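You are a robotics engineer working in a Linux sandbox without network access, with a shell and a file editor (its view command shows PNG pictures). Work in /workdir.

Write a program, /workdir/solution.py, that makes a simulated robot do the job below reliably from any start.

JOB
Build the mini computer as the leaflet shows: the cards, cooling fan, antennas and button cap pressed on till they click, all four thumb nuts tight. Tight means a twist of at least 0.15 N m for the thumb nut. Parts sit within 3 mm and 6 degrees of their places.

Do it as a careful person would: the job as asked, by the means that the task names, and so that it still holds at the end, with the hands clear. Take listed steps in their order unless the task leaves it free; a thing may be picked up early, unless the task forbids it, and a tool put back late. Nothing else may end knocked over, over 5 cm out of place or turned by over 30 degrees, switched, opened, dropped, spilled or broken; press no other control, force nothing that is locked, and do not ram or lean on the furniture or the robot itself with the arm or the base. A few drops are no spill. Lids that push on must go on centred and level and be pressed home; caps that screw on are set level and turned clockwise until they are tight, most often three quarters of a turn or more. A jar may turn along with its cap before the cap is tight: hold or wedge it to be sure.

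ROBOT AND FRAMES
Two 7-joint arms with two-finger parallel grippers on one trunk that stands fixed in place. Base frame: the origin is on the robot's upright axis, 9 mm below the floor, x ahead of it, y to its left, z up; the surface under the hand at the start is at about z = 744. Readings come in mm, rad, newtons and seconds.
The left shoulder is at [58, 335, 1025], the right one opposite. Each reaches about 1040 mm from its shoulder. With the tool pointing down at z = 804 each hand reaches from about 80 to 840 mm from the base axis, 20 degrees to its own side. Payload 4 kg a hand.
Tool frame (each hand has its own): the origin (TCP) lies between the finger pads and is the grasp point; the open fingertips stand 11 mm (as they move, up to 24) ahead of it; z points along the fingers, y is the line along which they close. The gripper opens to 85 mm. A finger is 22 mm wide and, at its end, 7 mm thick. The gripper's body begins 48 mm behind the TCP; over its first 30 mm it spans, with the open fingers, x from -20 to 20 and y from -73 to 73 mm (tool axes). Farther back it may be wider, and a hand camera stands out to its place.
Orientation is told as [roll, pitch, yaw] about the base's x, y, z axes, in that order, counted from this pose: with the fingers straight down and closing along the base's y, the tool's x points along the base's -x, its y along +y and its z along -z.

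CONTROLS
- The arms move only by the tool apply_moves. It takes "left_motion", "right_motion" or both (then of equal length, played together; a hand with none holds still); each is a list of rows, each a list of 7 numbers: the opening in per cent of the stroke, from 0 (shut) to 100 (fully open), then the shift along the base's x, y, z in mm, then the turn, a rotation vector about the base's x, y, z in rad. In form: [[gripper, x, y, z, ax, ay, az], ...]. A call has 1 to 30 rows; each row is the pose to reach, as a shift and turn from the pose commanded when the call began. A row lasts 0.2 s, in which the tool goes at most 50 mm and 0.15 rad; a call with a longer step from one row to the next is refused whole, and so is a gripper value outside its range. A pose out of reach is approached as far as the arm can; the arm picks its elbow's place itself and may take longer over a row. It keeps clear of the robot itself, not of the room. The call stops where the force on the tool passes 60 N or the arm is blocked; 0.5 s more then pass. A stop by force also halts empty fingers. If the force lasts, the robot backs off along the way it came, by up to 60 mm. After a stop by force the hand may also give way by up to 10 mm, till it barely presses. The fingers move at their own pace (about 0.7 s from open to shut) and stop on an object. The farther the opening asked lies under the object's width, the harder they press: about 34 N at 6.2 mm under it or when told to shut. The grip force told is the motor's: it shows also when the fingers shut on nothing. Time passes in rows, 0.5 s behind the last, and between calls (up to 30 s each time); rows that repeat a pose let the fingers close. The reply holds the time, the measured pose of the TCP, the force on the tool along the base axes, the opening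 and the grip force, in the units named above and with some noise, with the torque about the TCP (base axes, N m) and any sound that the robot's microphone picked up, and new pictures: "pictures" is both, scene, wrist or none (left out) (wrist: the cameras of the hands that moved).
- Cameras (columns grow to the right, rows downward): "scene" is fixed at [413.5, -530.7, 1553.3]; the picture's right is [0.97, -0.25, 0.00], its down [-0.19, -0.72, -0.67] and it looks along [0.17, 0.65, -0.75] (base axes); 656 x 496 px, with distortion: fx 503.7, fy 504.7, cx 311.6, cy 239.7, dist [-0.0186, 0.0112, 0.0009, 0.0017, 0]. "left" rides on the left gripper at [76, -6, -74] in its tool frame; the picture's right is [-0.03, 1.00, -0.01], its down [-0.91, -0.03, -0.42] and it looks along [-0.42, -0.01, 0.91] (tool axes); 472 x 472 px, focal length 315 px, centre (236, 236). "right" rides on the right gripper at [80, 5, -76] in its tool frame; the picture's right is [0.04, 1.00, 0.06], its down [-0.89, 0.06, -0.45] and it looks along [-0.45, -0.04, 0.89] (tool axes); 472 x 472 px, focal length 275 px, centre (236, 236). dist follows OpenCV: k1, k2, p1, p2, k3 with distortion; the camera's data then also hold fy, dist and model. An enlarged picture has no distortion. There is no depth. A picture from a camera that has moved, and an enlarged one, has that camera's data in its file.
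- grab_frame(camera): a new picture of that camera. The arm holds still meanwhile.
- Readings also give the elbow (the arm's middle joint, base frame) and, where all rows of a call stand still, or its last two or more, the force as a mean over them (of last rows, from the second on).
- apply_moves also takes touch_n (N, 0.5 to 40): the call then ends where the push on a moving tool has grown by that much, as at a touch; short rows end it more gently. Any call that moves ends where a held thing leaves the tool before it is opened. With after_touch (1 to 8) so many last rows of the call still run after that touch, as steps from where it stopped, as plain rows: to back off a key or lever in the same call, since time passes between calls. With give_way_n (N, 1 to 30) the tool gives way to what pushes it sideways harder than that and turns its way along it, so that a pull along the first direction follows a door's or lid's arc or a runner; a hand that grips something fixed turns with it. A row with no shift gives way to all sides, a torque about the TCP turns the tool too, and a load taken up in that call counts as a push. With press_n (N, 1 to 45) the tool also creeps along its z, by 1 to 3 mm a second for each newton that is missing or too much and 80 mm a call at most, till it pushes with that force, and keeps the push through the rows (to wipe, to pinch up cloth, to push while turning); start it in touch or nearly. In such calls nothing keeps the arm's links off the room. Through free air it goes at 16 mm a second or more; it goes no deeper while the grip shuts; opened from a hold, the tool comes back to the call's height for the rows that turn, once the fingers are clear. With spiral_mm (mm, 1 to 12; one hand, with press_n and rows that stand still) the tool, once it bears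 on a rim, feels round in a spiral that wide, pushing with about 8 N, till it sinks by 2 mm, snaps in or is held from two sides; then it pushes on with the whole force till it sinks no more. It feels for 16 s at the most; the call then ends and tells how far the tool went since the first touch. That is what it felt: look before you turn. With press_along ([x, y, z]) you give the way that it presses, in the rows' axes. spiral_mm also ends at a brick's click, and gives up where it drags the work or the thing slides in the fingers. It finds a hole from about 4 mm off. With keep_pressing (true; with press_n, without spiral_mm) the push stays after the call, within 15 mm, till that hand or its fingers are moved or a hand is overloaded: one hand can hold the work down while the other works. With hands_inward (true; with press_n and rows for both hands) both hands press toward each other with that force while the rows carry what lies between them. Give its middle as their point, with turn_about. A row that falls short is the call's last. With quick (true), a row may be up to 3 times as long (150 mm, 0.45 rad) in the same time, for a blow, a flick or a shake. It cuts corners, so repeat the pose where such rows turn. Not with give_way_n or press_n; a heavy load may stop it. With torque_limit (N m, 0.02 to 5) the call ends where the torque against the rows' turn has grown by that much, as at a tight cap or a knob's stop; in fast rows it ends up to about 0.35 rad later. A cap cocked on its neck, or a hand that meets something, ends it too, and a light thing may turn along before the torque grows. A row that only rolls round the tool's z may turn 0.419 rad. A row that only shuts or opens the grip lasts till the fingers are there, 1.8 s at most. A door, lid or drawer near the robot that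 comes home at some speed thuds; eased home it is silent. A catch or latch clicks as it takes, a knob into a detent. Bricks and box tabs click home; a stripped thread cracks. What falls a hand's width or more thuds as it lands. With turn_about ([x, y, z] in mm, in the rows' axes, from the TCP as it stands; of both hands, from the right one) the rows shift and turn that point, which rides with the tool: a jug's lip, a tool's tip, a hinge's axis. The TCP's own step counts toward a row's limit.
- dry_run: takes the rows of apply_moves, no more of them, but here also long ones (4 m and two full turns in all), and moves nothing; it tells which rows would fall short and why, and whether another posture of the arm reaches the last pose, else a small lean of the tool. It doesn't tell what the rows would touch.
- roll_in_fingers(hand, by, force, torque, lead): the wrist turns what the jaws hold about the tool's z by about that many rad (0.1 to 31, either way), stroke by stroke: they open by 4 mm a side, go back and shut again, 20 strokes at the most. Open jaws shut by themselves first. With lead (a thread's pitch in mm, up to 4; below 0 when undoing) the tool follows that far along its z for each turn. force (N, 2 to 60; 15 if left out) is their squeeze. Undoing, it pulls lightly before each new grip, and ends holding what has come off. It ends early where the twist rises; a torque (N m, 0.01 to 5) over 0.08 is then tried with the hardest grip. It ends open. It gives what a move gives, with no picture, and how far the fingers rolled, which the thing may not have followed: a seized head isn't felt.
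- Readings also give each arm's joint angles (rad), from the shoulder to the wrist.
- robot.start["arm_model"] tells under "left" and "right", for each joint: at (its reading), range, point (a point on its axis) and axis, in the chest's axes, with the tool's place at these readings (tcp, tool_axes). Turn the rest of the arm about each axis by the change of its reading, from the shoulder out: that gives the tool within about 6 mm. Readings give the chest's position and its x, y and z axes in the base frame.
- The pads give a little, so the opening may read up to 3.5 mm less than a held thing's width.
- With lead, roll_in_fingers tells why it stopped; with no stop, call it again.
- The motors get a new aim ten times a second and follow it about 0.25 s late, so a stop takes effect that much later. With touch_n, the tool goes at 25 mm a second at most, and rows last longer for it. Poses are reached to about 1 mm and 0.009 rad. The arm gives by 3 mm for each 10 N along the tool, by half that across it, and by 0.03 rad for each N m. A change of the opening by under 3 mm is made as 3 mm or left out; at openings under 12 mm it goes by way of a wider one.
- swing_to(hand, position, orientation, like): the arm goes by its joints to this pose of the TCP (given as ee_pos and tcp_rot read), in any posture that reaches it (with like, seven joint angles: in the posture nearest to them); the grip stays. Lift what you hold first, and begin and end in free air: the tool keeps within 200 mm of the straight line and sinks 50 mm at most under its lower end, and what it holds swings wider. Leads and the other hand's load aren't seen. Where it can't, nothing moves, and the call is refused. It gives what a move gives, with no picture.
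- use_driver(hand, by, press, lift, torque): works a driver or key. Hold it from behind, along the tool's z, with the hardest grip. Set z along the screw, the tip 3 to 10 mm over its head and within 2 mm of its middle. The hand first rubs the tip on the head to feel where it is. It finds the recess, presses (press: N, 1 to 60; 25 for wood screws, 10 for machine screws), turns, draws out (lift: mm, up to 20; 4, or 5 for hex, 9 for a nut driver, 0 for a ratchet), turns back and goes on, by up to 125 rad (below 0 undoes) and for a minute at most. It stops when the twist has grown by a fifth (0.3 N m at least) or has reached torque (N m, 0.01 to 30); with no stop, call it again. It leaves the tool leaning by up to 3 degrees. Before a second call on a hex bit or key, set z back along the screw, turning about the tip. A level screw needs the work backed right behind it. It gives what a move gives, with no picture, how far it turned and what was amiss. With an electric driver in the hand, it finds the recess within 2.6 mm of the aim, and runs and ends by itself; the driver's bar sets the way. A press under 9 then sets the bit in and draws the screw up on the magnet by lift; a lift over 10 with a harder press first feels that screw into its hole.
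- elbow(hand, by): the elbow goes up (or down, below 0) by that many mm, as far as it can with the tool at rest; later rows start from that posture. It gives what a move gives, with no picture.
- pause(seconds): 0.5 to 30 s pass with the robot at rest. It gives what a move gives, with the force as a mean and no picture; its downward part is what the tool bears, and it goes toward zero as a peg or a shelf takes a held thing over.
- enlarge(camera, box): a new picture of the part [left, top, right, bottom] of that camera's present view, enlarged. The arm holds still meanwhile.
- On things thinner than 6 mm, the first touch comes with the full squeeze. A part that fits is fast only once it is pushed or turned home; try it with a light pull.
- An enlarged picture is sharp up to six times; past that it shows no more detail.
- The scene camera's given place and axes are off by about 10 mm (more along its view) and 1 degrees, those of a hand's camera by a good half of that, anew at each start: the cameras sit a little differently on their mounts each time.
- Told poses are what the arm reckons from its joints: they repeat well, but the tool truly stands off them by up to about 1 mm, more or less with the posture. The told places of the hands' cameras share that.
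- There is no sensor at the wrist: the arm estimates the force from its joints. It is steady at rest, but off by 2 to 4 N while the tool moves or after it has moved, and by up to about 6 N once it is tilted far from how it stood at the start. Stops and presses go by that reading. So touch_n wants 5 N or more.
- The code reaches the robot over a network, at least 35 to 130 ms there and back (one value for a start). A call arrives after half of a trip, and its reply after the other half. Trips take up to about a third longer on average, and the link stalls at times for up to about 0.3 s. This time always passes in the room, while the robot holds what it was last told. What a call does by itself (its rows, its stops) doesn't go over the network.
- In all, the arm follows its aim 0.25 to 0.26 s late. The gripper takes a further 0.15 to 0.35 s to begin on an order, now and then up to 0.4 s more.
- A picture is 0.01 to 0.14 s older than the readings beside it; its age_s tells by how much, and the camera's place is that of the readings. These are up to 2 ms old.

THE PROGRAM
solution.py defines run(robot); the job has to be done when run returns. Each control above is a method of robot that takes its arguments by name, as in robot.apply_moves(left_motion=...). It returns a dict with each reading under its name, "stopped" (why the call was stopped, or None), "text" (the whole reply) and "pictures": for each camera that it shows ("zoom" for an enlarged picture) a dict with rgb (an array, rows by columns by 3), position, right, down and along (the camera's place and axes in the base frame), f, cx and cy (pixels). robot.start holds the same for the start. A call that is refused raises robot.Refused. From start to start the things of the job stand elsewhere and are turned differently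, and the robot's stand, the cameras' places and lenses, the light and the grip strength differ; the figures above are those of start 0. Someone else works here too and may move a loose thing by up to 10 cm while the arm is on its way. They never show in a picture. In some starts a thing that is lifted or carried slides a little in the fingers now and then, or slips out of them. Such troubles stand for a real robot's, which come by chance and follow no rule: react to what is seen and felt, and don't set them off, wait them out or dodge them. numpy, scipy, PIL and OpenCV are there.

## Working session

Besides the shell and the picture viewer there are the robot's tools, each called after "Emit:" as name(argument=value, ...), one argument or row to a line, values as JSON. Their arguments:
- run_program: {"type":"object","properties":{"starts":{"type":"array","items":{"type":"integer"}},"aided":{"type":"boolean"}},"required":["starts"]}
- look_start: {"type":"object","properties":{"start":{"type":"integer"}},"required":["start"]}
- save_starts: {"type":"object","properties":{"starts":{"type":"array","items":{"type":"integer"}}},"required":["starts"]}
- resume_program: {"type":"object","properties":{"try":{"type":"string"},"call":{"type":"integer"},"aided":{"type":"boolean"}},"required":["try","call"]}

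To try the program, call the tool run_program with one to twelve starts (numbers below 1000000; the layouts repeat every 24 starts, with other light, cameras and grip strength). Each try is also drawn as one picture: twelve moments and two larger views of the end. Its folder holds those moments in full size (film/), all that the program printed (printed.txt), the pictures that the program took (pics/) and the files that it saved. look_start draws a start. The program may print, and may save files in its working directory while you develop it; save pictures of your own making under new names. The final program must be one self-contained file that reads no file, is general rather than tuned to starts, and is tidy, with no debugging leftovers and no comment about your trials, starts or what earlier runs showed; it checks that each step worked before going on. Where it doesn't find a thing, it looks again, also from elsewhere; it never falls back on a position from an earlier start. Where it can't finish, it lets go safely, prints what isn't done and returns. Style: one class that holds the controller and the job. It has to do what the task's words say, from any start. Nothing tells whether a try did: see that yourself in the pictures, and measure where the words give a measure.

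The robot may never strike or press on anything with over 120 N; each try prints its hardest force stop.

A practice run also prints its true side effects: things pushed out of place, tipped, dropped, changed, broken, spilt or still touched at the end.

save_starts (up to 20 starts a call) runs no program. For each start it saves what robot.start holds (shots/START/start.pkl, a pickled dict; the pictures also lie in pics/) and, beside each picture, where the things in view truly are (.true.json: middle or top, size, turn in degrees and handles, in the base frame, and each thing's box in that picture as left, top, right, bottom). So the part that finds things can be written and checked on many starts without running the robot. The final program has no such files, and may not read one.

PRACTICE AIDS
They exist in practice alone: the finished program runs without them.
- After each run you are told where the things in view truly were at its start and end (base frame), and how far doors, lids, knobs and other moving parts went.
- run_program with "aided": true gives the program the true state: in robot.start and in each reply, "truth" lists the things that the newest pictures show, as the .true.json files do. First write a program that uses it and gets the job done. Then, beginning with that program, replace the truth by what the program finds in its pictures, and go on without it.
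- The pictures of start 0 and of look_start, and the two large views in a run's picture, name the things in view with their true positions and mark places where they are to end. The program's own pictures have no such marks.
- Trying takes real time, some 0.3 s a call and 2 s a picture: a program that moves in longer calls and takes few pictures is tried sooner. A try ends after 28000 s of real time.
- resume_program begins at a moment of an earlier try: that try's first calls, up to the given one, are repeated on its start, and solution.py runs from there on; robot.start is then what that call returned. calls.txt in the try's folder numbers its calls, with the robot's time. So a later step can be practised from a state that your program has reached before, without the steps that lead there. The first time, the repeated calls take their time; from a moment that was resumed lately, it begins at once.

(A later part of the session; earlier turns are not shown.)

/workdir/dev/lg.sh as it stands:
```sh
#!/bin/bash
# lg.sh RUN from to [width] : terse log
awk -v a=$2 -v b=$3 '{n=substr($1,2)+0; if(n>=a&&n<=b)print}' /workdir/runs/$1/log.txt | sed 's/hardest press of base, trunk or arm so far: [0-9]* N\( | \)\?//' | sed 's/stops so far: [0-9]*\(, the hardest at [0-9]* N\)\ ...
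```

Emit:
run_program(
  starts=[265,267,269,271,273,275,276,278,280,282,284,286],
  aided=true,
)

```text
start 265: the program ran to its end; ended at 1709 s after 844 calls; force stops 0; side effects: none; picture: runs/033_start265/film.png
truly, at the start (base frame, mm): base plate middle [578.0, -164.0, 768.0], turned 83.0 degrees; main board middle [521.0, 57.0, 739.0], turned -117.0 degrees; processor middle [634.0, -494.0, 747.0], turned 75.0 degrees; heat sink middle [1015.0, 65.0, 742.0], turned 107.0 degrees; top plate middle [746.0, 50.0, 738.0], turned -71.0 degrees; spacer middle [492.0, -542.0, 751.0], turned 97.0 degrees; spacer middle [567.0, -538.0, 751.0], turned 152.0 degrees; spacer middle [494.0, -353.0, 751.0], turned -178.0 degrees; spacer middle [744.0, -252.0, 751.0], turned 138.0 degrees; memory stick middle [702.0, -332.0, 752.0], turned -87.0 degrees; memory stick middle [704.0, -367.0, 752.0], turned -87.0 degrees; storage card middle [705.0, -402.0, 752.0], turned -87.0 degrees; network card middle [631.0, -370.0, 752.0], turned -87.0 degrees; cooling fan middle [788.0, 248.0, 735.0], turned -102.0 degrees; thumb nut middle [705.0, -238.0, 735.0], turned -4.0 degrees; thumb nut middle [794.0, -593.0, 735.0], turned 11.0 degrees
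truly, at the end (base frame, mm): base plate middle [580.0, -167.0, 768.0], turned 83.0 degrees; top plate middle [579.0, -166.0, 801.0], turned -98.0 degrees; thumb nut middle [534.0, -90.0, 805.0], turned -70.0 degrees; thumb nut middle [515.0, -228.0, 805.0], turned -25.0 degrees; thumb nut middle [644.0, -105.0, 805.0], turned 65.0 degrees; thumb nut middle [626.0, -243.0, 805.0], turned -116.0 degrees; antenna middle [627.0, -206.0, 832.0], turned -53.0 degrees; antenna middle [636.0, -141.0, 832.0], turned 110.0 degrees; button cap middle [546.0, -200.0, 801.0], turned -136.0 degrees; purple patch lead middle [379.0, -857.0, 734.0]
Setback: the main board doesn't go into its seat.
Setback: dropped.
Setback: dropped.
Setback: dropped.
Setback: neither hand can take the heat sink.
Setback: stopped in row 5 (left hand): the held thing left the tool; the commanded pose is now the measured one.
Setback: dropped.
The computer is built.

start 267: the program ran to its end; ended at 1585 s after 818 calls; force stops 0; side effects: none; picture: runs/033_start267/film.png
truly, at the start (base frame, mm): base plate middle [686.0, 83.0, 766.0], turned 86.0 degrees; main board middle [483.0, 261.0, 738.0], turned -149.0 degrees; processor middle [680.0, -303.0, 746.0], turned 108.0 degrees; heat sink middle [780.0, 484.0, 741.0], turned 53.0 degrees; top plate middle [850.0, 297.0, 737.0], turned 2.0 degrees; spacer middle [676.0, -207.0, 757.0], turned -66.0 degrees; spacer middle [872.0, -258.0, 750.0], turned 121.0 degrees; spacer middle [546.0, -65.0, 750.0], turned -107.0 degrees; spacer middle [410.0, -138.0, 750.0], turned 100.0 degrees; memory stick middle [709.0, -129.0, 750.0], turned -76.0 degrees; memory stick middle [717.0, -163.0, 750.0], turned -76.0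 degrees; storage card middle [725.0, -196.0, 750.0], turned -76.0 degrees; network card middle [647.0, -180.0, 750.0], turned -76.0 degrees; cooling fan middle [558.0, -383.0, 734.0], turned 156.0 degrees; thumb nut middle [436.0, -207.0, 734.0], turned 52.0 degrees; thumb nut middle [670.0, 322.0, 734.0], turned -127.0 degrees
truly, at the end (base frame, mm): base plate middle [618.0, 84.0, 766.0], turned 69.0 degrees; main board middle [617.0, 83.0, 755.0], turned 69.0 degrees; top plate middle [618.0, 83.0, 799.0], turned 70.0 degrees; spacer middle [645.0, -1.0, 769.0], turned -55.0 degrees; spacer middle [542.0, 38.0, 769.0], turned -97.0 degrees; storage card middle [596.0, 27.0, 762.0], turned -111.0 degrees; thumb nut middle [645.0, -1.0, 803.0], turned 4.0 degrees; thumb nut middle [542.0, 38.0, 803.0], turned -176.0 degrees; thumb nut middle [591.0, 168.0, 803.0], turned 70.0 degrees; thumb nut middle [694.0, 129.0, 803.0], turned -159.0 degrees; antenna middle [580.0, 132.0, 831.0], turned -88.0 degrees; antenna middle [557.0, 71.0, 831.0], turned 44.0 degrees; button cap middle [657.0, 109.0, 799.0], turned -64.0 degrees; purple patch lead middle [443.0, -653.0, 732.0]
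Setback: the main board isn't where it was.
Setback: dropped.
Setback: dropped.
Setback: dropped.
Setback: dropped.
Setback: the antenna doesn't go into its seat.
The computer is built.

start 269: the program ran to its end; ended at 2266 s after 743 calls; force stops 0; side effects: none; picture: runs/033_start269/film.png
truly, at the start (base frame, mm): base plate middle [634.0, -45.0, 769.0], turned -85.0 degrees; main board middle [809.0, 206.0, 740.0], turned -1.0 degrees; processor middle [660.0, -405.0, 748.0], turned 82.0 degrees; heat sink middle [714.0, 394.0, 743.0], turned 143.0 degrees; top plate middle [609.0, 158.0, 739.0], turned 43.0 degrees; spacer middle [329.0, -270.0, 752.0], turned -65.0 degrees; spacer middle [480.0, -365.0, 752.0], turned -131.0 degrees; spacer middle [762.0, -143.0, 752.0], turned -95.0 degrees; spacer middle [365.0, -379.0, 752.0], turned -100.0 degrees; memory stick middle [754.0, -253.0, 753.0], turned -99.0 degrees; memory stick middle [748.0, -288.0, 753.0], turned -99.0 degrees; storage card middle [743.0, -323.0, 753.0], turned -99.0 degrees; network card middle [675.0, -276.0, 753.0], turned -99.0 degrees; cooling fan middle [655.0, 303.0, 736.0], turned 27.0 degrees; thumb nut middle [526.0, -145.0, 736.0], turned -129.0 degrees; thumb nut middle [605.0, -381.0, 736.0], turned -106.0 degrees
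truly, at the end (base frame, mm): base plate middle [633.0, -42.0, 769.0], turned -87.0 degrees; main board middle [632.0, -42.0, 757.0], turned -87.0 degrees; top plate middle [634.0, -42.0, 802.0], turned -87.0 degrees; thumb nut middle [685.0, 32.0, 802.0], turned 154.0 degrees; thumb nut middle [693.0, -109.0, 802.0], turned 59.0 degrees; thumb nut middle [581.0, -115.0, 802.0], turned -7.0 degrees; thumb nut middle [573.0, 26.0, 802.0], turned -179.0 degrees; antenna middle [689.0, -72.0, 834.0], turned 83.0 degrees; antenna middle [685.0, -5.0, 834.0], turned -28.0 degrees; button cap middle [607.0, -81.0, 802.0], turned -53.0 degrees; purple plug middle [403.0, -680.0, 737.0], turned -107.0 degrees; purple patch lead middle [333.0, -725.0, 734.0]; purple plug middle [412.0, -787.0, 737.0], turned -108.0 degrees; yellow patch lead middle [519.0, -730.0, 733.0]
Setback: dropped.
Setback: dropped.
Setback: dropped.
Setback: dropped.
The computer is built.

start 271: the program ran to its end; ended at 3901 s after 1510 calls; force stops 0; side effects: none; picture: runs/033_start271/film.png
truly, at the start (base frame, mm): base plate middle [470.0, 228.0, 783.0], turned -55.0 degrees; main board middle [907.0, 324.0, 754.0], turned 155.0 degrees; processor middle [679.0, -203.0, 762.0], turned -105.0 degrees; heat sink middle [650.0, 594.0, 757.0], turned -93.0 degrees; top plate middle [708.0, 284.0, 753.0], turned -100.0 degrees; spacer middle [557.0, -50.0, 766.0], turned 167.0 degrees; spacer middle [769.0, -311.0, 766.0], turned 32.0 degrees; spacer middle [512.0, -52.0, 766.0], turned -74.0 degrees; spacer middle [552.0, -140.0, 766.0], turned 90.0 degrees; memory stick middle [737.0, -39.0, 767.0], turned 95.0 degrees; memory stick middle [740.0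, -75.0, 767.0], turned -85.0 degrees; storage card middle [743.0, -111.0, 767.0], turned -85.0 degrees; network card middle [658.0, -93.0, 767.0], turned 82.0 degrees; cooling fan middle [692.0, -332.0, 750.0], turned -151.0 degrees; thumb nut middle [610.0, 11.0, 750.0], turned 82.0 degrees; thumb nut middle [421.0, 376.0, 750.0], turned -1.0 degrees
truly, at the end (base frame, mm): base plate middle [466.0, 226.0, 783.0], turned -57.0 degrees; main board middle [466.0, 226.0, 771.0], turned 123.0 degrees; heat sink middle [472.0, 216.0, 781.0], turned -147.0 degrees; top plate middle [466.0, 225.0, 817.0], turned 123.0 degrees; spacer middle [458.0, 135.0, 785.0], turned 170.0 degrees; spacer middle [553.0, 198.0, 785.0], turned 37.0 degrees; storage card middle [500.0, 174.0, 778.0], turned -57.0 degrees; network card middle [513.0, 243.0, 778.0], turned 123.0 degrees; thumb nut middle [475.0, 317.0, 821.0], turned 28.0 degrees; thumb nut middle [552.0, 198.0, 821.0], turned -69.0 degrees; thumb nut middle [458.0, 136.0, 821.0], turned 22.0 degrees; thumb nut middle [380.0, 255.0, 821.0], turned 8.0 degrees; antenna middle [440.0, 168.0, 849.0], turned 32.0 degrees; antenna middle [692.0, -132.0, 761.0], turned 119.0 degrees; button cap middle [469.0, 273.0, 817.0], turned -18.0 degrees; purple patch lead middle [426.0, -505.0, 747.0]
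Setback: dropped.
Setback: dropped.
Setback: stopped in row 14 (right hand): the held thing left the tool; the commanded pose is now the measured one.
Setback: the fingers missed the cooling fan.
Setback: the cooling fan isn't where it was.
Setback: dropped.
Setback: dropped.
Setback: neither hand can take the antenna.
Setback: the antenna can't be found.
Setback: neither hand can take the antenna.
Setback: neither hand can take the antenna.
Setback: the antenna isn't where it was.
Setback: neither hand can take the antenna.
Setback: neither hand can take the antenna.
Setback: neither hand can take the antenna.
Setback: neither hand can take the antenna.
Setback: neither hand can take the antenna.
Setback: neither hand can take the antenna.
Setback: the fingers missed the antenna.
GIVE UP antenna
The computer is built.

start 273: the program ran to its end; ended at 2843 s after 1547 calls; force stops 0; side effects: none; picture: runs/033_start273/film.png
truly, at the start (base frame, mm): base plate middle [605.0, -54.0, 778.0], turned -73.0 degrees; main board middle [369.0, 98.0, 749.0], turned -4.0 degrees; processor middle [688.0, -327.0, 757.0], turned -82.0 degrees; heat sink middle [636.0, 225.0, 751.0], turned 134.0 degrees; top plate middle [865.0, 216.0, 748.0], turned -175.0 degrees; spacer middle [751.0, -78.0, 761.0], turned -27.0 degrees; spacer middle [507.0, -320.0, 761.0], turned 135.0 degrees; spacer middle [829.0, -75.0, 761.0], turned -127.0 degrees; spacer middle [547.0, -304.0, 761.0], turned 116.0 degrees; memory stick middle [727.0, -151.0, 762.0], turned -78.0 degrees; memory stick middle [735.0, -186.0, 762.0], turned -78.0 degrees; storage card middle [742.0, -220.0, 762.0], turned -78.0 degrees; network card middle [663.0, -201.0, 762.0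], turned -78.0 degrees; cooling fan middle [452.0, -76.0, 745.0], turned 173.0 degrees; thumb nut middle [481.0, 33.0, 745.0], turned -174.0 degrees; thumb nut middle [544.0, -210.0, 745.0], turned 106.0 degrees
truly, at the end (base frame, mm): base plate middle [607.0, -56.0, 778.0], turned -72.0 degrees; main board middle [606.0, -57.0, 766.0], turned 108.0 degrees; top plate middle [607.0, -57.0, 811.0], turned 108.0 degrees; spacer middle [531.0, -6.0, 780.0], turned 154.0 degrees; thumb nut middle [639.0, 28.0, 817.0], turned 71.0 degrees; thumb nut middle [531.0, -6.0, 817.0], turned -129.0 degrees; antenna middle [545.0, -42.0, 843.0], turned -30.0 degrees; antenna middle [566.0, -105.0, 843.0], turned 7.0 degrees; button cap middle [460.0, 140.0, 747.0], turned 149.0 degrees
Setback: dropped.
Setback: neither hand can take the processor.
Setback: dropped.
Setback: dropped.
Setback: stopped in row 9 (left hand): the held thing left the tool; the commanded pose is now the measured one.
Setback: stopped in row 11 (left hand): the held thing left the tool; the commanded pose is now the measured one.
Setback: the fingers missed the button cap.
Setback: the button cap isn't where it was.
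Setback: dropped.
Setback: no hand gets the button cap to its seat.
Setback: no hand gets the button cap to its seat.
Setback: no hand gets the button cap to its seat.
Setback: no hand gets the button cap to its seat.
Setback: no hand gets the button cap to its seat.
Setback: no hand gets the button cap to its seat.
Setback: no hand gets the button cap to its seat.
Setback: no hand gets the button cap to its seat.
Setback: no hand gets the button cap to its seat.
GIVE UP button cap
The computer is built.

start 275: the program ran to its end; ended at 1609 s after 837 calls; force stops 0; side effects: none; picture: runs/033_start275/film.png
truly, at the start (base frame, mm): base plate middle [442.0, 0.0, 778.0], turned 98.0 degrees; main board middle [758.0, 267.0, 747.0], turned -167.0 degrees; processor middle [625.0, -240.0, 755.0], turned -111.0 degrees; heat sink middle [567.0, 487.0, 750.0], turned 35.0 degrees; top plate middle [544.0, 234.0, 746.0], turned -83.0 degrees; spacer middle [865.0, -361.0, 760.0], turned -118.0 degrees; spacer middle [549.0, -155.0, 760.0], turned -38.0 degrees; spacer middle [600.0, -307.0, 768.0], turned -65.0 degrees; spacer middle [554.0, -430.0, 760.0], turned -115.0 degrees; memory stick middle [701.0, -72.0, 760.0], turned -89.0 degrees; memory stick middle [702.0, -110.0, 760.0], turned -89.0 degrees; storage card middle [702.0, -147.0, 760.0], turned -89.0 degrees; network card middle [623.0, -111.0, 760.0], turned -89.0 degrees; cooling fan middle [795.0, 430.0, 743.0], turned 15.0 degrees; thumb nut middle [610.0, -4.0, 743.0], turned 49.0 degrees; thumb nut middle [732.0, -428.0, 743.0], turned -97.0 degrees
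truly, at the end (base frame, mm): base plate middle [435.0, 2.0, 778.0], turned 95.0 degrees; main board middle [434.0, 2.0, 765.0], turned 95.0 degrees; top plate middle [434.0, 2.0, 813.0], turned 95.0 degrees; spacer middle [502.0, -67.0, 780.0], turned -112.0 degrees; spacer middle [382.0, -79.0, 780.0], turned -33.0 degrees; storage card middle [441.0, -63.0, 773.0], turned -85.0 degrees; thumb nut middle [502.0, -67.0, 818.0], turned -2.0 degrees; thumb nut middle [383.0, -79.0, 818.0], turned -149.0 degrees; thumb nut middle [488.0, 83.0, 818.0], turned 162.0 degrees; thumb nut middle [368.0, 71.0, 818.0], turned 154.0 degrees; antenna middle [381.0, -39.0, 848.0], turned 151.0 degrees; antenna middle [374.0, 32.0, 848.0], turned -179.0 degrees; button cap middle [461.0, 45.0, 813.0], turned -168.0 degrees; purple patch lead middle [450.0, -731.0, 740.0]
Setback: dropped.
Setback: dropped.
Setback: dropped.
Setback: the spacer isn't where it was.
Setback: dropped.
Setback: dropped.
The computer is built.

start 276: the program ran to its end; ended at 1680 s after 882 calls; force stops 0; side effects: none; picture: runs/033_start276/film.png
truly, at the start (base frame, mm): base plate middle [644.0, -13.0, 782.0], turned -166.0 degrees; main board middle [462.0, 260.0, 752.0], turned 23.0 degrees; processor middle [626.0, -302.0, 760.0], turned 52.0 degrees; heat sink middle [429.0, 34.0, 755.0], turned -91.0 degrees; top plate middle [745.0, 178.0, 751.0], turned -97.0 degrees; spacer middle [806.0, 58.0, 765.0], turned -114.0 degrees; spacer middle [488.0, -449.0, 765.0], turned -36.0 degrees; spacer middle [710.0, -314.0, 773.0], turned -177.0 degrees; spacer middle [584.0, -170.0, 765.0], turned -169.0 degrees; memory stick middle [723.0, -154.0, 765.0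], turned -100.0 degrees; memory stick middle [717.0, -190.0, 765.0], turned -100.0 degrees; storage card middle [710.0, -225.0, 765.0], turned -100.0 degrees; network card middle [642.0, -176.0, 765.0], turned -100.0 degrees; cooling fan middle [819.0, 381.0, 748.0], turned 158.0 degrees; thumb nut middle [582.0, 162.0, 748.0], turned 29.0 degrees; thumb nut middle [813.0, -378.0, 748.0], turned -148.0 degrees
truly, at the end (base frame, mm): base plate middle [625.0, -11.0, 782.0], turned -92.0 degrees; main board middle [624.0, -11.0, 770.0], turned 88.0 degrees; top plate middle [624.0, -12.0, 816.0], turned 88.0 degrees; spacer middle [685.0, 59.0, 784.0], turned 26.0 degrees; thumb nut middle [565.0, -82.0, 822.0], turned -30.0 degrees; thumb nut middle [685.0, 59.0, 822.0], turned 144.0 degrees; thumb nut middle [569.0, 63.0, 822.0], turned 173.0 degrees; antenna middle [569.0, -44.0, 849.0], turned -75.0 degrees; antenna middle [570.0, 24.0, 849.0], turned -47.0 degrees; button cap middle [655.0, 27.0, 816.0], turned 143.0 degrees; purple plug middle [405.0, -729.0, 749.0], turned -112.0 degrees; purple patch lead middle [338.0, -742.0, 746.0]; purple plug middle [425.0, -758.0, 749.0], turned -89.0 degrees; yellow patch lead middle [567.0, -683.0, 746.0]; yellow plug middle [664.0, -658.0, 749.0], turned -98.0 degrees
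Setback: dropped.
Setback: dropped.
Setback: stopped in row 7 (left hand): the held thing left the tool; the commanded pose is now the measured one.
Setback: stopped in row 9 (right hand): the held thing left the tool; the commanded pose is now the measured one.
Setback: stopped in row 5 (left hand): the held thing left the tool; the commanded pose is now the measured one.
Setback: dropped.
Setback: dropped.
The computer is built.

start 278: the program ran to its end; ended at 1659 s after 852 calls; force stops 0; side effects: none; picture: runs/033_start278/film.png
truly, at the start (base frame, mm): base plate middle [632.0, 125.0, 768.0], turned 32.0 degrees; main board middle [365.0, 200.0, 738.0], turned -177.0 degrees; processor middle [655.0, -289.0, 747.0], turned -115.0 degrees; heat sink middle [567.0, 563.0, 741.0], turned -90.0 degrees; top plate middle [744.0, 332.0, 738.0], turned -76.0 degrees; spacer middle [514.0, -111.0, 751.0], turned -125.0 degrees; spacer middle [675.0, -207.0, 759.0], turned 67.0 degrees; spacer middle [530.0, -166.0, 751.0], turned -7.0 degrees; spacer middle [666.0, -345.0, 759.0], turned -153.0 degrees; memory stick middle [705.0, -116.0, 751.0], turned -81.0 degrees; memory stick middle [711.0, -152.0, 751.0], turned -81.0 degrees; storage card middle [716.0, -187.0, 751.0], turned -81.0 degrees; network card middle [637.0, -163.0, 751.0], turned -81.0 degrees; cooling fan middle [601.0, 315.0, 734.0], turned -136.0 degrees; thumb nut middle [493.0, -163.0, 734.0], turned -19.0 degrees; thumb nut middle [800.0, 51.0, 734.0], turned -131.0 degrees
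truly, at the end (base frame, mm): base plate middle [600.0, 116.0, 768.0], turned 64.0 degrees; main board middle [599.0, 115.0, 756.0], turned 64.0 degrees; top plate middle [600.0, 117.0, 802.0], turned 64.0 degrees; spacer middle [518.0, 76.0, 770.0], turned -3.0 degrees; spacer middle [621.0, 27.0, 770.0], turned -151.0 degrees; storage card middle [572.0, 60.0, 763.0], turned -116.0 degrees; thumb nut middle [580.0, 205.0, 808.0], turned -72.0 degrees; thumb nut middle [518.0, 76.0, 808.0], turned 177.0 degrees; thumb nut middle [683.0, 155.0, 808.0], turned -19.0 degrees; thumb nut middle [621.0, 26.0, 808.0], turned -36.0 degrees; antenna middle [536.0, 110.0, 834.0], turned 62.0 degrees; antenna middle [566.0, 171.0, 834.0], turned -164.0 degrees; button cap middle [643.0, 139.0, 802.0], turned 40.0 degrees; purple patch lead middle [490.0, -621.0, 732.0]; purple plug middle [556.0, -567.0, 735.0], turned -92.0 degrees
Setback: dropped.
Setback: dropped.
Setback: dropped.
Setback: dropped.
Setback: the antenna doesn't go into its seat.
Setback: stopped in row 3 (right hand): the held thing left the tool; the commanded pose is now the measured one.
Setback: neither hand can take the antenna.
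The computer is built.

start 280: the program ran to its end; ended at 1627 s after 796 calls; force stops 0; side effects: none; picture: runs/033_start280/film.png
truly, at the start (base frame, mm): base plate middle [464.0, 11.0, 778.0], turned -29.0 degrees; main board middle [612.0, 268.0, 746.0], turned -93.0 degrees; processor middle [629.0, -377.0, 755.0], turned 95.0 degrees; heat sink middle [732.0, 410.0, 749.0], turned -120.0 degrees; top plate middle [826.0, 224.0, 746.0], turned 5.0 degrees; spacer middle [785.0, 85.0, 760.0], turned -141.0 degrees; spacer middle [715.0, 6.0, 760.0], turned -2.0 degrees; spacer middle [542.0, -183.0, 760.0], turned -94.0 degrees; spacer middle [510.0, -387.0, 760.0], turned 147.0 degrees; memory stick middle [707.0, -199.0, 760.0], turned -89.0 degrees; memory stick middle [707.0, -237.0, 760.0], turned -89.0 degrees; storage card middle [708.0, -275.0, 760.0], turned -89.0 degrees; network card middle [627.0, -238.0, 760.0], turned -89.0 degrees; cooling fan middle [475.0, 223.0, 742.0], turned -134.0 degrees; thumb nut middle [666.0, -8.0, 742.0], turned 31.0 degrees; thumb nut middle [663.0, -63.0, 742.0], turned -29.0 degrees
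truly, at the end (base frame, mm): base plate middle [462.0, 12.0, 778.0], turned -30.0 degrees; main board middle [462.0, 12.0, 765.0], turned -30.0 degrees; top plate middle [461.0, 11.0, 814.0], turned -30.0 degrees; spacer middle [498.0, -80.0, 780.0], turned -117.0 degrees; spacer middle [366.0, -3.0, 780.0], turned -7.0 degrees; spacer middle [559.0, 27.0, 780.0], turned -98.0 degrees; network card middle [425.0, -28.0, 773.0], turned 150.0 degrees; thumb nut middle [498.0, -79.0, 819.0], turned -26.0 degrees; thumb nut middle [426.0, 103.0, 819.0], turned -96.0 degrees; thumb nut middle [559.0, 27.0, 819.0], turned -140.0 degrees; thumb nut middle [366.0, -3.0, 819.0], turned -65.0 degrees; antenna middle [521.0, 44.0, 849.0], turned 149.0 degrees; antenna middle [459.0, 80.0, 849.0], turned -162.0 degrees; button cap middle [481.0, -36.0, 814.0], turned -33.0 degrees; purple patch lead middle [391.0, -683.0, 739.0]; purple plug middle [481.0, -645.0, 742.0], turned -81.0 degrees
Setback: dropped.
Setback: dropped.
Setback: stopped in row 17 (right hand): the held thing left the tool; the commanded pose is now the measured one.
Setback: dropped.
Setback: dropped.
The computer is built.

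start 282: the program ran to its end; ended at 3061 s after 1729 calls; force stops 0; side effects: none; picture: runs/033_start282/film.png
truly, at the start (base frame, mm): base plate middle [498.0, 68.0, 766.0], turned 164.0 degrees; main board middle [875.0, 337.0, 737.0], turned -17.0 degrees; processor middle [650.0, -285.0, 745.0], turned 72.0 degrees; heat sink middle [546.0, 476.0, 739.0], turned 142.0 degrees; top plate middle [663.0, 332.0, 736.0], turned -10.0 degrees; spacer middle [637.0, -370.0, 749.0], turned 23.0 degrees; spacer middle [898.0, -310.0, 749.0], turned 137.0 degrees; spacer middle [531.0, -89.0, 749.0], turned 177.0 degrees; spacer middle [715.0, -6.0, 749.0], turned 21.0 degrees; memory stick middle [753.0, -140.0, 749.0], turned -101.0 degrees; memory stick middle [746.0, -175.0, 749.0], turned -101.0 degrees; storage card middle [740.0, -209.0, 749.0], turned -101.0 degrees; network card middle [674.0, -160.0, 749.0], turned -101.0 degrees; cooling fan middle [593.0, -98.0, 733.0], turned -9.0 degrees; thumb nut middle [795.0, -33.0, 733.0], turned -58.0 degrees; thumb nut middle [650.0, 435.0, 733.0], turned -155.0 degrees
truly, at the end (base frame, mm): base plate middle [497.0, 68.0, 766.0], turned 164.0 degrees; main board middle [496.0, 68.0, 754.0], turned -16.0 degrees; top plate middle [496.0, 68.0, 799.0], turned -16.0 degrees; spacer middle [549.0, -6.0, 768.0], turned 151.0 degrees; spacer middle [581.0, 103.0, 768.0], turned -170.0 degrees; thumb nut middle [549.0, -6.0, 804.0], turned -95.0 degrees; thumb nut middle [413.0, 34.0, 804.0], turned 135.0 degrees; thumb nut middle [581.0, 103.0, 804.0], turned 25.0 degrees; thumb nut middle [445.0, 142.0, 804.0], turned -126.0 degrees; antenna middle [543.0, 110.0, 832.0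], turned -167.0 degrees; antenna middle [478.0, 128.0, 832.0], turned 120.0 degrees; button cap middle [481.0, -161.0, 735.0], turned -148.0 degrees; purple patch lead middle [475.0, -633.0, 730.0]; purple plug middle [529.0, -691.0, 733.0], turned -120.0 degrees; purple plug middle [557.0, -658.0, 733.0], turned -121.0 degrees; yellow patch lead middle [652.0, -663.0, 730.0]
Setback: the fingers missed the main board.
Setback: the main board isn't where it was.
Setback: dropped.
Setback: the fingers missed the memory stick.
Setback: the fingers missed the memory stick.
Setback: dropped.
Setback: the computer isn't where it was.
Setback: dropped.
Setback: no hand gets the button cap to its seat.
Setback: no hand gets the button cap to its seat.
Setback: no hand gets the button cap to its seat.
Setback: no hand gets the button cap to its seat.
Setback: no hand gets the button cap to its seat.
Setback: no hand gets the button cap to its seat.
Setback: no hand gets the button cap to its seat.
Setback: no hand gets the button cap to its seat.
Setback: no hand gets the button cap to its seat.
Setback: no hand gets the button cap to its seat.
Setback: no hand gets the button cap to its seat.
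GIVE UP button cap
Setback: dropped.
The computer is built.

start 284: the program ran to its end; ended at 1440 s after 733 calls; force stops 0; side effects: none; picture: runs/033_start284/film.png
truly, at the start (base frame, mm): base plate middle [544.0, 11.0, 764.0], turned -177.0 degrees; main board middle [504.0, 316.0, 735.0], turned -169.0 degrees; processor middle [716.0, -246.0, 743.0], turned 89.0 degrees; heat sink middle [676.0, 216.0, 738.0], turned -9.0 degrees; top plate middle [857.0, 400.0, 735.0], turned 97.0 degrees; spacer middle [714.0, -178.0, 755.0], turned -165.0 degrees; spacer middle [538.0, -99.0, 747.0], turned 147.0 degrees; spacer middle [500.0, -115.0, 747.0], turned -30.0 degrees; spacer middle [659.0, -263.0, 747.0], turned -130.0 degrees; memory stick middle [804.0, -102.0, 748.0], turned -97.0 degrees; memory stick middle [800.0, -136.0, 748.0], turned -97.0 degrees; storage card middle [795.0, -171.0, 748.0], turned -97.0 degrees; network card middle [728.0, -127.0, 748.0], turned -97.0 degrees; cooling fan middle [506.0, 497.0, 731.0], turned 0.0 degrees; thumb nut middle [559.0, 126.0, 731.0], turned -73.0 degrees; thumb nut middle [584.0, 560.0, 731.0], turned 132.0 degrees
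truly, at the end (base frame, mm): base plate middle [544.0, 11.0, 764.0], turned -177.0 degrees; main board middle [543.0, 11.0, 752.0], turned -177.0 degrees; top plate middle [543.0, 10.0, 797.0], turned -177.0 degrees; spacer middle [616.0, -41.0, 766.0], turned 149.0 degrees; spacer middle [476.0, -47.0, 766.0], turned -28.0 degrees; thumb nut middle [477.0, -47.0, 801.0], turned -128.0 degrees; thumb nut middle [610.0, 70.0, 801.0], turned 75.0 degrees; thumb nut middle [615.0, -41.0, 801.0], turned 55.0 degrees; thumb nut middle [472.0, 63.0, 801.0], turned -78.0 degrees; antenna middle [512.0, -43.0, 828.0], turned -124.0 degrees; antenna middle [578.0, -41.0, 828.0], turned 147.0 degrees; button cap middle [504.0, 37.0, 797.0], turned 137.0 degrees; purple patch lead middle [613.0, -590.0, 729.0]; purple plug middle [652.0, -658.0, 732.0], turned -133.0 degrees
Setback: dropped.
Setback: dropped.
Setback: dropped.
Setback: dropped.
The computer is built.

start 286: the program ran to its end; ended at 2972 s after 1704 calls; force stops 0; side effects: none; picture: runs/033_start286/film.png
truly, at the start (base frame, mm): base plate middle [605.0, 17.0, 764.0], turned -99.0 degrees; main board middle [354.0, 173.0, 735.0], turned 21.0 degrees; processor middle [572.0, -366.0, 743.0], turned -76.0 degrees; heat sink middle [456.0, 17.0, 738.0], turned 89.0 degrees; top plate middle [844.0, 286.0, 735.0], turned 99.0 degrees; spacer middle [741.0, -204.0, 748.0], turned 25.0 degrees; spacer middle [427.0, -249.0, 748.0], turned 35.0 degrees; spacer middle [654.0, -154.0, 748.0], turned -1.0 degrees; spacer middle [616.0, -309.0, 755.0], turned -155.0 degrees; memory stick middle [645.0, -210.0, 748.0], turned -89.0 degrees; memory stick middle [646.0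, -245.0, 748.0], turned -89.0 degrees; storage card middle [646.0, -279.0, 748.0], turned -89.0 degrees; network card middle [573.0, -245.0, 748.0], turned -89.0 degrees; cooling fan middle [657.0, 284.0, 732.0], turned 47.0 degrees; thumb nut middle [448.0, -140.0, 732.0], turned -170.0 degrees; thumb nut middle [447.0, -67.0, 732.0], turned -62.0 degrees
truly, at the end (base frame, mm): base plate middle [603.0, 15.0, 764.0], turned -98.0 degrees; main board middle [602.0, 15.0, 752.0], turned 82.0 degrees; top plate middle [602.0, 14.0, 797.0], turned 82.0 degrees; spacer middle [648.0, -62.0, 766.0], turned 18.0 degrees; spacer middle [538.0, -46.0, 766.0], turned -10.0 degrees; spacer middle [558.0, 92.0, 766.0], turned -165.0 degrees; storage card middle [594.0, -44.0, 760.0], turned -98.0 degrees; thumb nut middle [648.0, -61.0, 801.0], turned 124.0 degrees; thumb nut middle [538.0, -46.0, 801.0], turned -129.0 degrees; thumb nut middle [668.0, 76.0, 801.0], turned 73.0 degrees; thumb nut middle [558.0, 92.0, 801.0], turned 106.0 degrees; antenna middle [554.0, 54.0, 829.0], turned 148.0 degrees; antenna middle [545.0, -11.0, 829.0], turned -11.0 degrees; button cap middle [379.0, -1.0, 734.0], turned -43.0 degrees; purple patch lead middle [440.0, -727.0, 729.0]; purple plug middle [521.0, -697.0, 733.0], turned -113.0 degrees
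Setback: dropped.
Setback: dropped.
Setback: dropped.
Setback: dropped.
Setback: dropped.
Setback: no hand gets the button cap to its seat.
Setback: no hand gets the button cap to its seat.
Setback: no hand gets the button cap to its seat.
Setback: no hand gets the button cap to its seat.
Setback: no hand gets the button cap to its seat.
Setback: no hand gets the button cap to its seat.
Setback: no hand gets the button cap to its seat.
Setback: no hand gets the button cap to its seat.
Setback: no hand gets the button cap to its seat.
Setback: no hand gets the button cap to its seat.
Setback: no hand gets the button cap to its seat.
GIVE UP button cap
The computer is built.
```

```bash
cd /workdir; for r in 273 282 286; do n=$(grep 'DROP button' runs/033_start$r/log.txt | sed 's/^.\([0-9]*\).*/\1/'); echo == $r; dev/lg.sh 033_start$r $n $((n+75)) 150 | grep -v 'grasps\|work' | head -22; done
```

```text
== 273
[757 v224] DROP button cap [592.7 309.5 898.7]
[758 v224] apply_moves heard: thud
[759 v224] TROUBLE dropped
[759 v224] ===== again
[766 v227] button cap [([601, 303, 747], 87, 0.62, 0.93), ([601, 303, 745], 175, 0.57, 0.73)]
[772 v230] button cap [([601, 304, 748], 85, 0.73, 1.0), ([601, 304, 748], 85, 0.73, 1.0), ([601, 304, 748], 85, 0.73, 1.0), ([601, 304, 748], 85, 0.7
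[772 v230] plan left 0 3.53 [600.4  298.24 747.08] 3.0 [ 0.08 -0.01  0.  ] 11.26
[776 v232] look button cap [0.14 0.02 0.01] 84.68 0.74 1.0 84.68 1.0 0.42
[781 v232] gripped 11.7 11.26 81.0 [ 0.81 -0.87 -0.22]
[783 v233] hold button cap [ 0.46 -0.   -0.  ] -0.0 1.0 w 11.7
[783 v233] aside [457.25 135.14 747.36] [0.49 0.87 0.  ] 2.63 [0. 0. 0.]
[785 v234] hold button cap [-0.79 -0.    0.  ] 0.0 1.0 w 11.7
[788 v234] plan left 0 3.47 [457.25 135.14 747.36] 2.63 [0. 0. 0.] 11.26
[792 v236] look button cap [-0.38  0.09  0.11] 85.33 0.72 1.0 85.33 1.0 0.39
[797 v236] gripped 12.1 11.26 79.9 [-0.48 -1.46 -0.19]
[799 v237] hold button cap [-0.89  0.    0.  ] 0.0 1.0 w 11.7
[799 v237] aside [457.25 135.14 747.36] [0.49 0.87 0.  ] 2.63 [0. 0. 0.]
[801 v238] hold button cap [ 0.44 -0.   -0.  ] -0.0 1.0 w 11.7
[804 v238] plan left 0 3.47 [457.25 135.14 747.36] 2.63 [0. 0. 0.] 11.26
[808 v240] look button cap [ 0.3  -0.96 -0.11] 85.16 0.71 1.0 85.16 1.0 0.35
[813 v240] gripped 11.2 11.26 80.7 [-0.18 -1.46 -0.2 ]
[815 v241] hold button cap [ 0.28  0.   -0.  ] -0.0 0.86 w 11.2
== 282
[750 v217] DROP button cap [ 536.6 -300.6  887.2]
[751 v217] apply_moves heard: thud
[752 v217] TROUBLE dropped
[752 v217] ===== again
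[759 v220] button cap [([508, -306, 735], 91, 0.57, 0.93), ([507, -305, 733], 161, 0.49, 0.78)]
[766 v223] button cap [([508, -306, 736], 90, 0.66, 1.0), ([508, -306, 736], 90, 0.66, 1.0), ([508, -306, 736], 90, 0.63, 0.94), ([508, -306, 736], 90
[766 v223] plan right 0 3.47 [ 510.52 -310.84  735.65] -2.69 [-0. -0.  0.] 11.3
[770 v225] look button cap [-0.16  0.13  0.05] 89.54 0.66 1.0 89.54 1.0 0.36
[775 v225] gripped 11.5 11.3 32.9 [ 0.32  0.12 -1.22]
[777 v226] hold button cap [ 0.36 -0.    0.  ] 0.0 1.0 w 11.5
[777 v226] aside [ 482.8  -164.85  734.99] [-0.5   0.87  0.  ] -2.62 [0. 0. 0.]
[779 v227] hold button cap [0.19 0.   0.  ] 0.0 0.79 w 11.5
[782 v227] plan right 0 3.47 [ 482.8  -164.85  734.99] -2.62 [0. 0. 0.] 11.3
[786 v229] look button cap [ 1.15 -0.16  0.43] 89.48 0.62 1.0 89.48 1.0 0.39
[791 v229] gripped 11.5 11.3 32.8 [-0.28  0.19 -1.03]
[793 v230] hold button cap [0.33 0.   0.  ] -0.0 1.0 w 11.5
[793 v230] aside [ 482.8  -164.85  734.99] [-0.5   0.87  0.  ] -2.62 [0. 0. 0.]
[795 v231] hold button cap [-0.08 -0.   -0.  ] 0.0 0.71 w 11.5
[798 v231] plan right 0 3.47 [ 482.8  -164.85  734.99] -2.62 [0. 0. 0.] 11.3
[802 v233] look button cap [-0.02  0.13  0.42] 89.44 0.64 0.99 89.44 0.99 0.34
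[807 v233] gripped 11.5 11.3 32.8 [-0.15 -0.15 -0.93]
[809 v234] hold button cap [-0.3  0.   0. ] 0.0 0.79 w 11.5
== 286
[749 v210] DROP button cap [724.6 360.3 886.7]
[750 v210] apply_moves heard: thud
[751 v210] TROUBLE dropped
[751 v210] ===== again
[758 v213] button cap [([736, 344, 735], 88, 0.67, 0.99), ([738, 344, 731], 166, 0.52, 0.69)]
[764 v216] button cap [([736, 344, 734], 93, 0.71, 0.98), ([736, 344, 734], 93, 0.71, 0.97), ([736, 344, 734], 93, 0.71, 0.97), ([736, 344, 734], 93, 
[764 v216] plan left 0 3.71 [731.34 347.1  734.51] -2.11 [ 0.03  0.05 -0.  ] 11.1
[768 v218] look button cap [-0.1  -0.51  0.98] 93.78 0.64 0.92 93.78 0.92 0.36
[773 v218] gripped 11.7 11.1 97.2 [ 0.46 -0.34 -1.01]
[775 v219] hold button cap [ 0.22 -0.   -0.  ] -0.0 1.0 w 11.3
[775 v219] aside [384.43   3.27 734.49] [-0.8  -0.59  0.  ] 2.21 [0. 0. 0.]
[778 v220] hold button cap [-0.91 -0.    0.  ] -0.0 1.0 w 11.3
[781 v220] plan left 0 3.47 [384.43   3.27 734.49] 2.21 [0. 0. 0.] 11.1
[785 v222] look button cap [-0.63 -0.65  0.68] 94.58 0.65 0.92 94.58 0.92 0.4
[790 v222] gripped 11.3 11.1 97.9 [-0.46 -0.48 -1.05]
[792 v223] hold button cap [-0.12 -0.    0.  ] -0.0 1.0 w 11.3
[792 v223] aside [384.43   3.27 734.49] [-0.8  -0.59  0.  ] 2.21 [0. 0. 0.]
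[794 v224] hold button cap [-0.2 -0.   0. ] 0.0 1.0 w 11.3
[797 v224] plan left 0 3.47 [384.43   3.27 734.49] 2.21 [0. 0. 0.] 11.1
[801 v226] look button cap [-0.04 -0.15  0.62] 94.63 0.66 0.93 94.63 0.93 0.36
[806 v226] gripped 11.3 11.1 97.4 [-0.29 -0.42 -1.03]
[808 v227] hold button cap [-0.43 -0.    0.  ] 0.0 1.0 w 11.3
```

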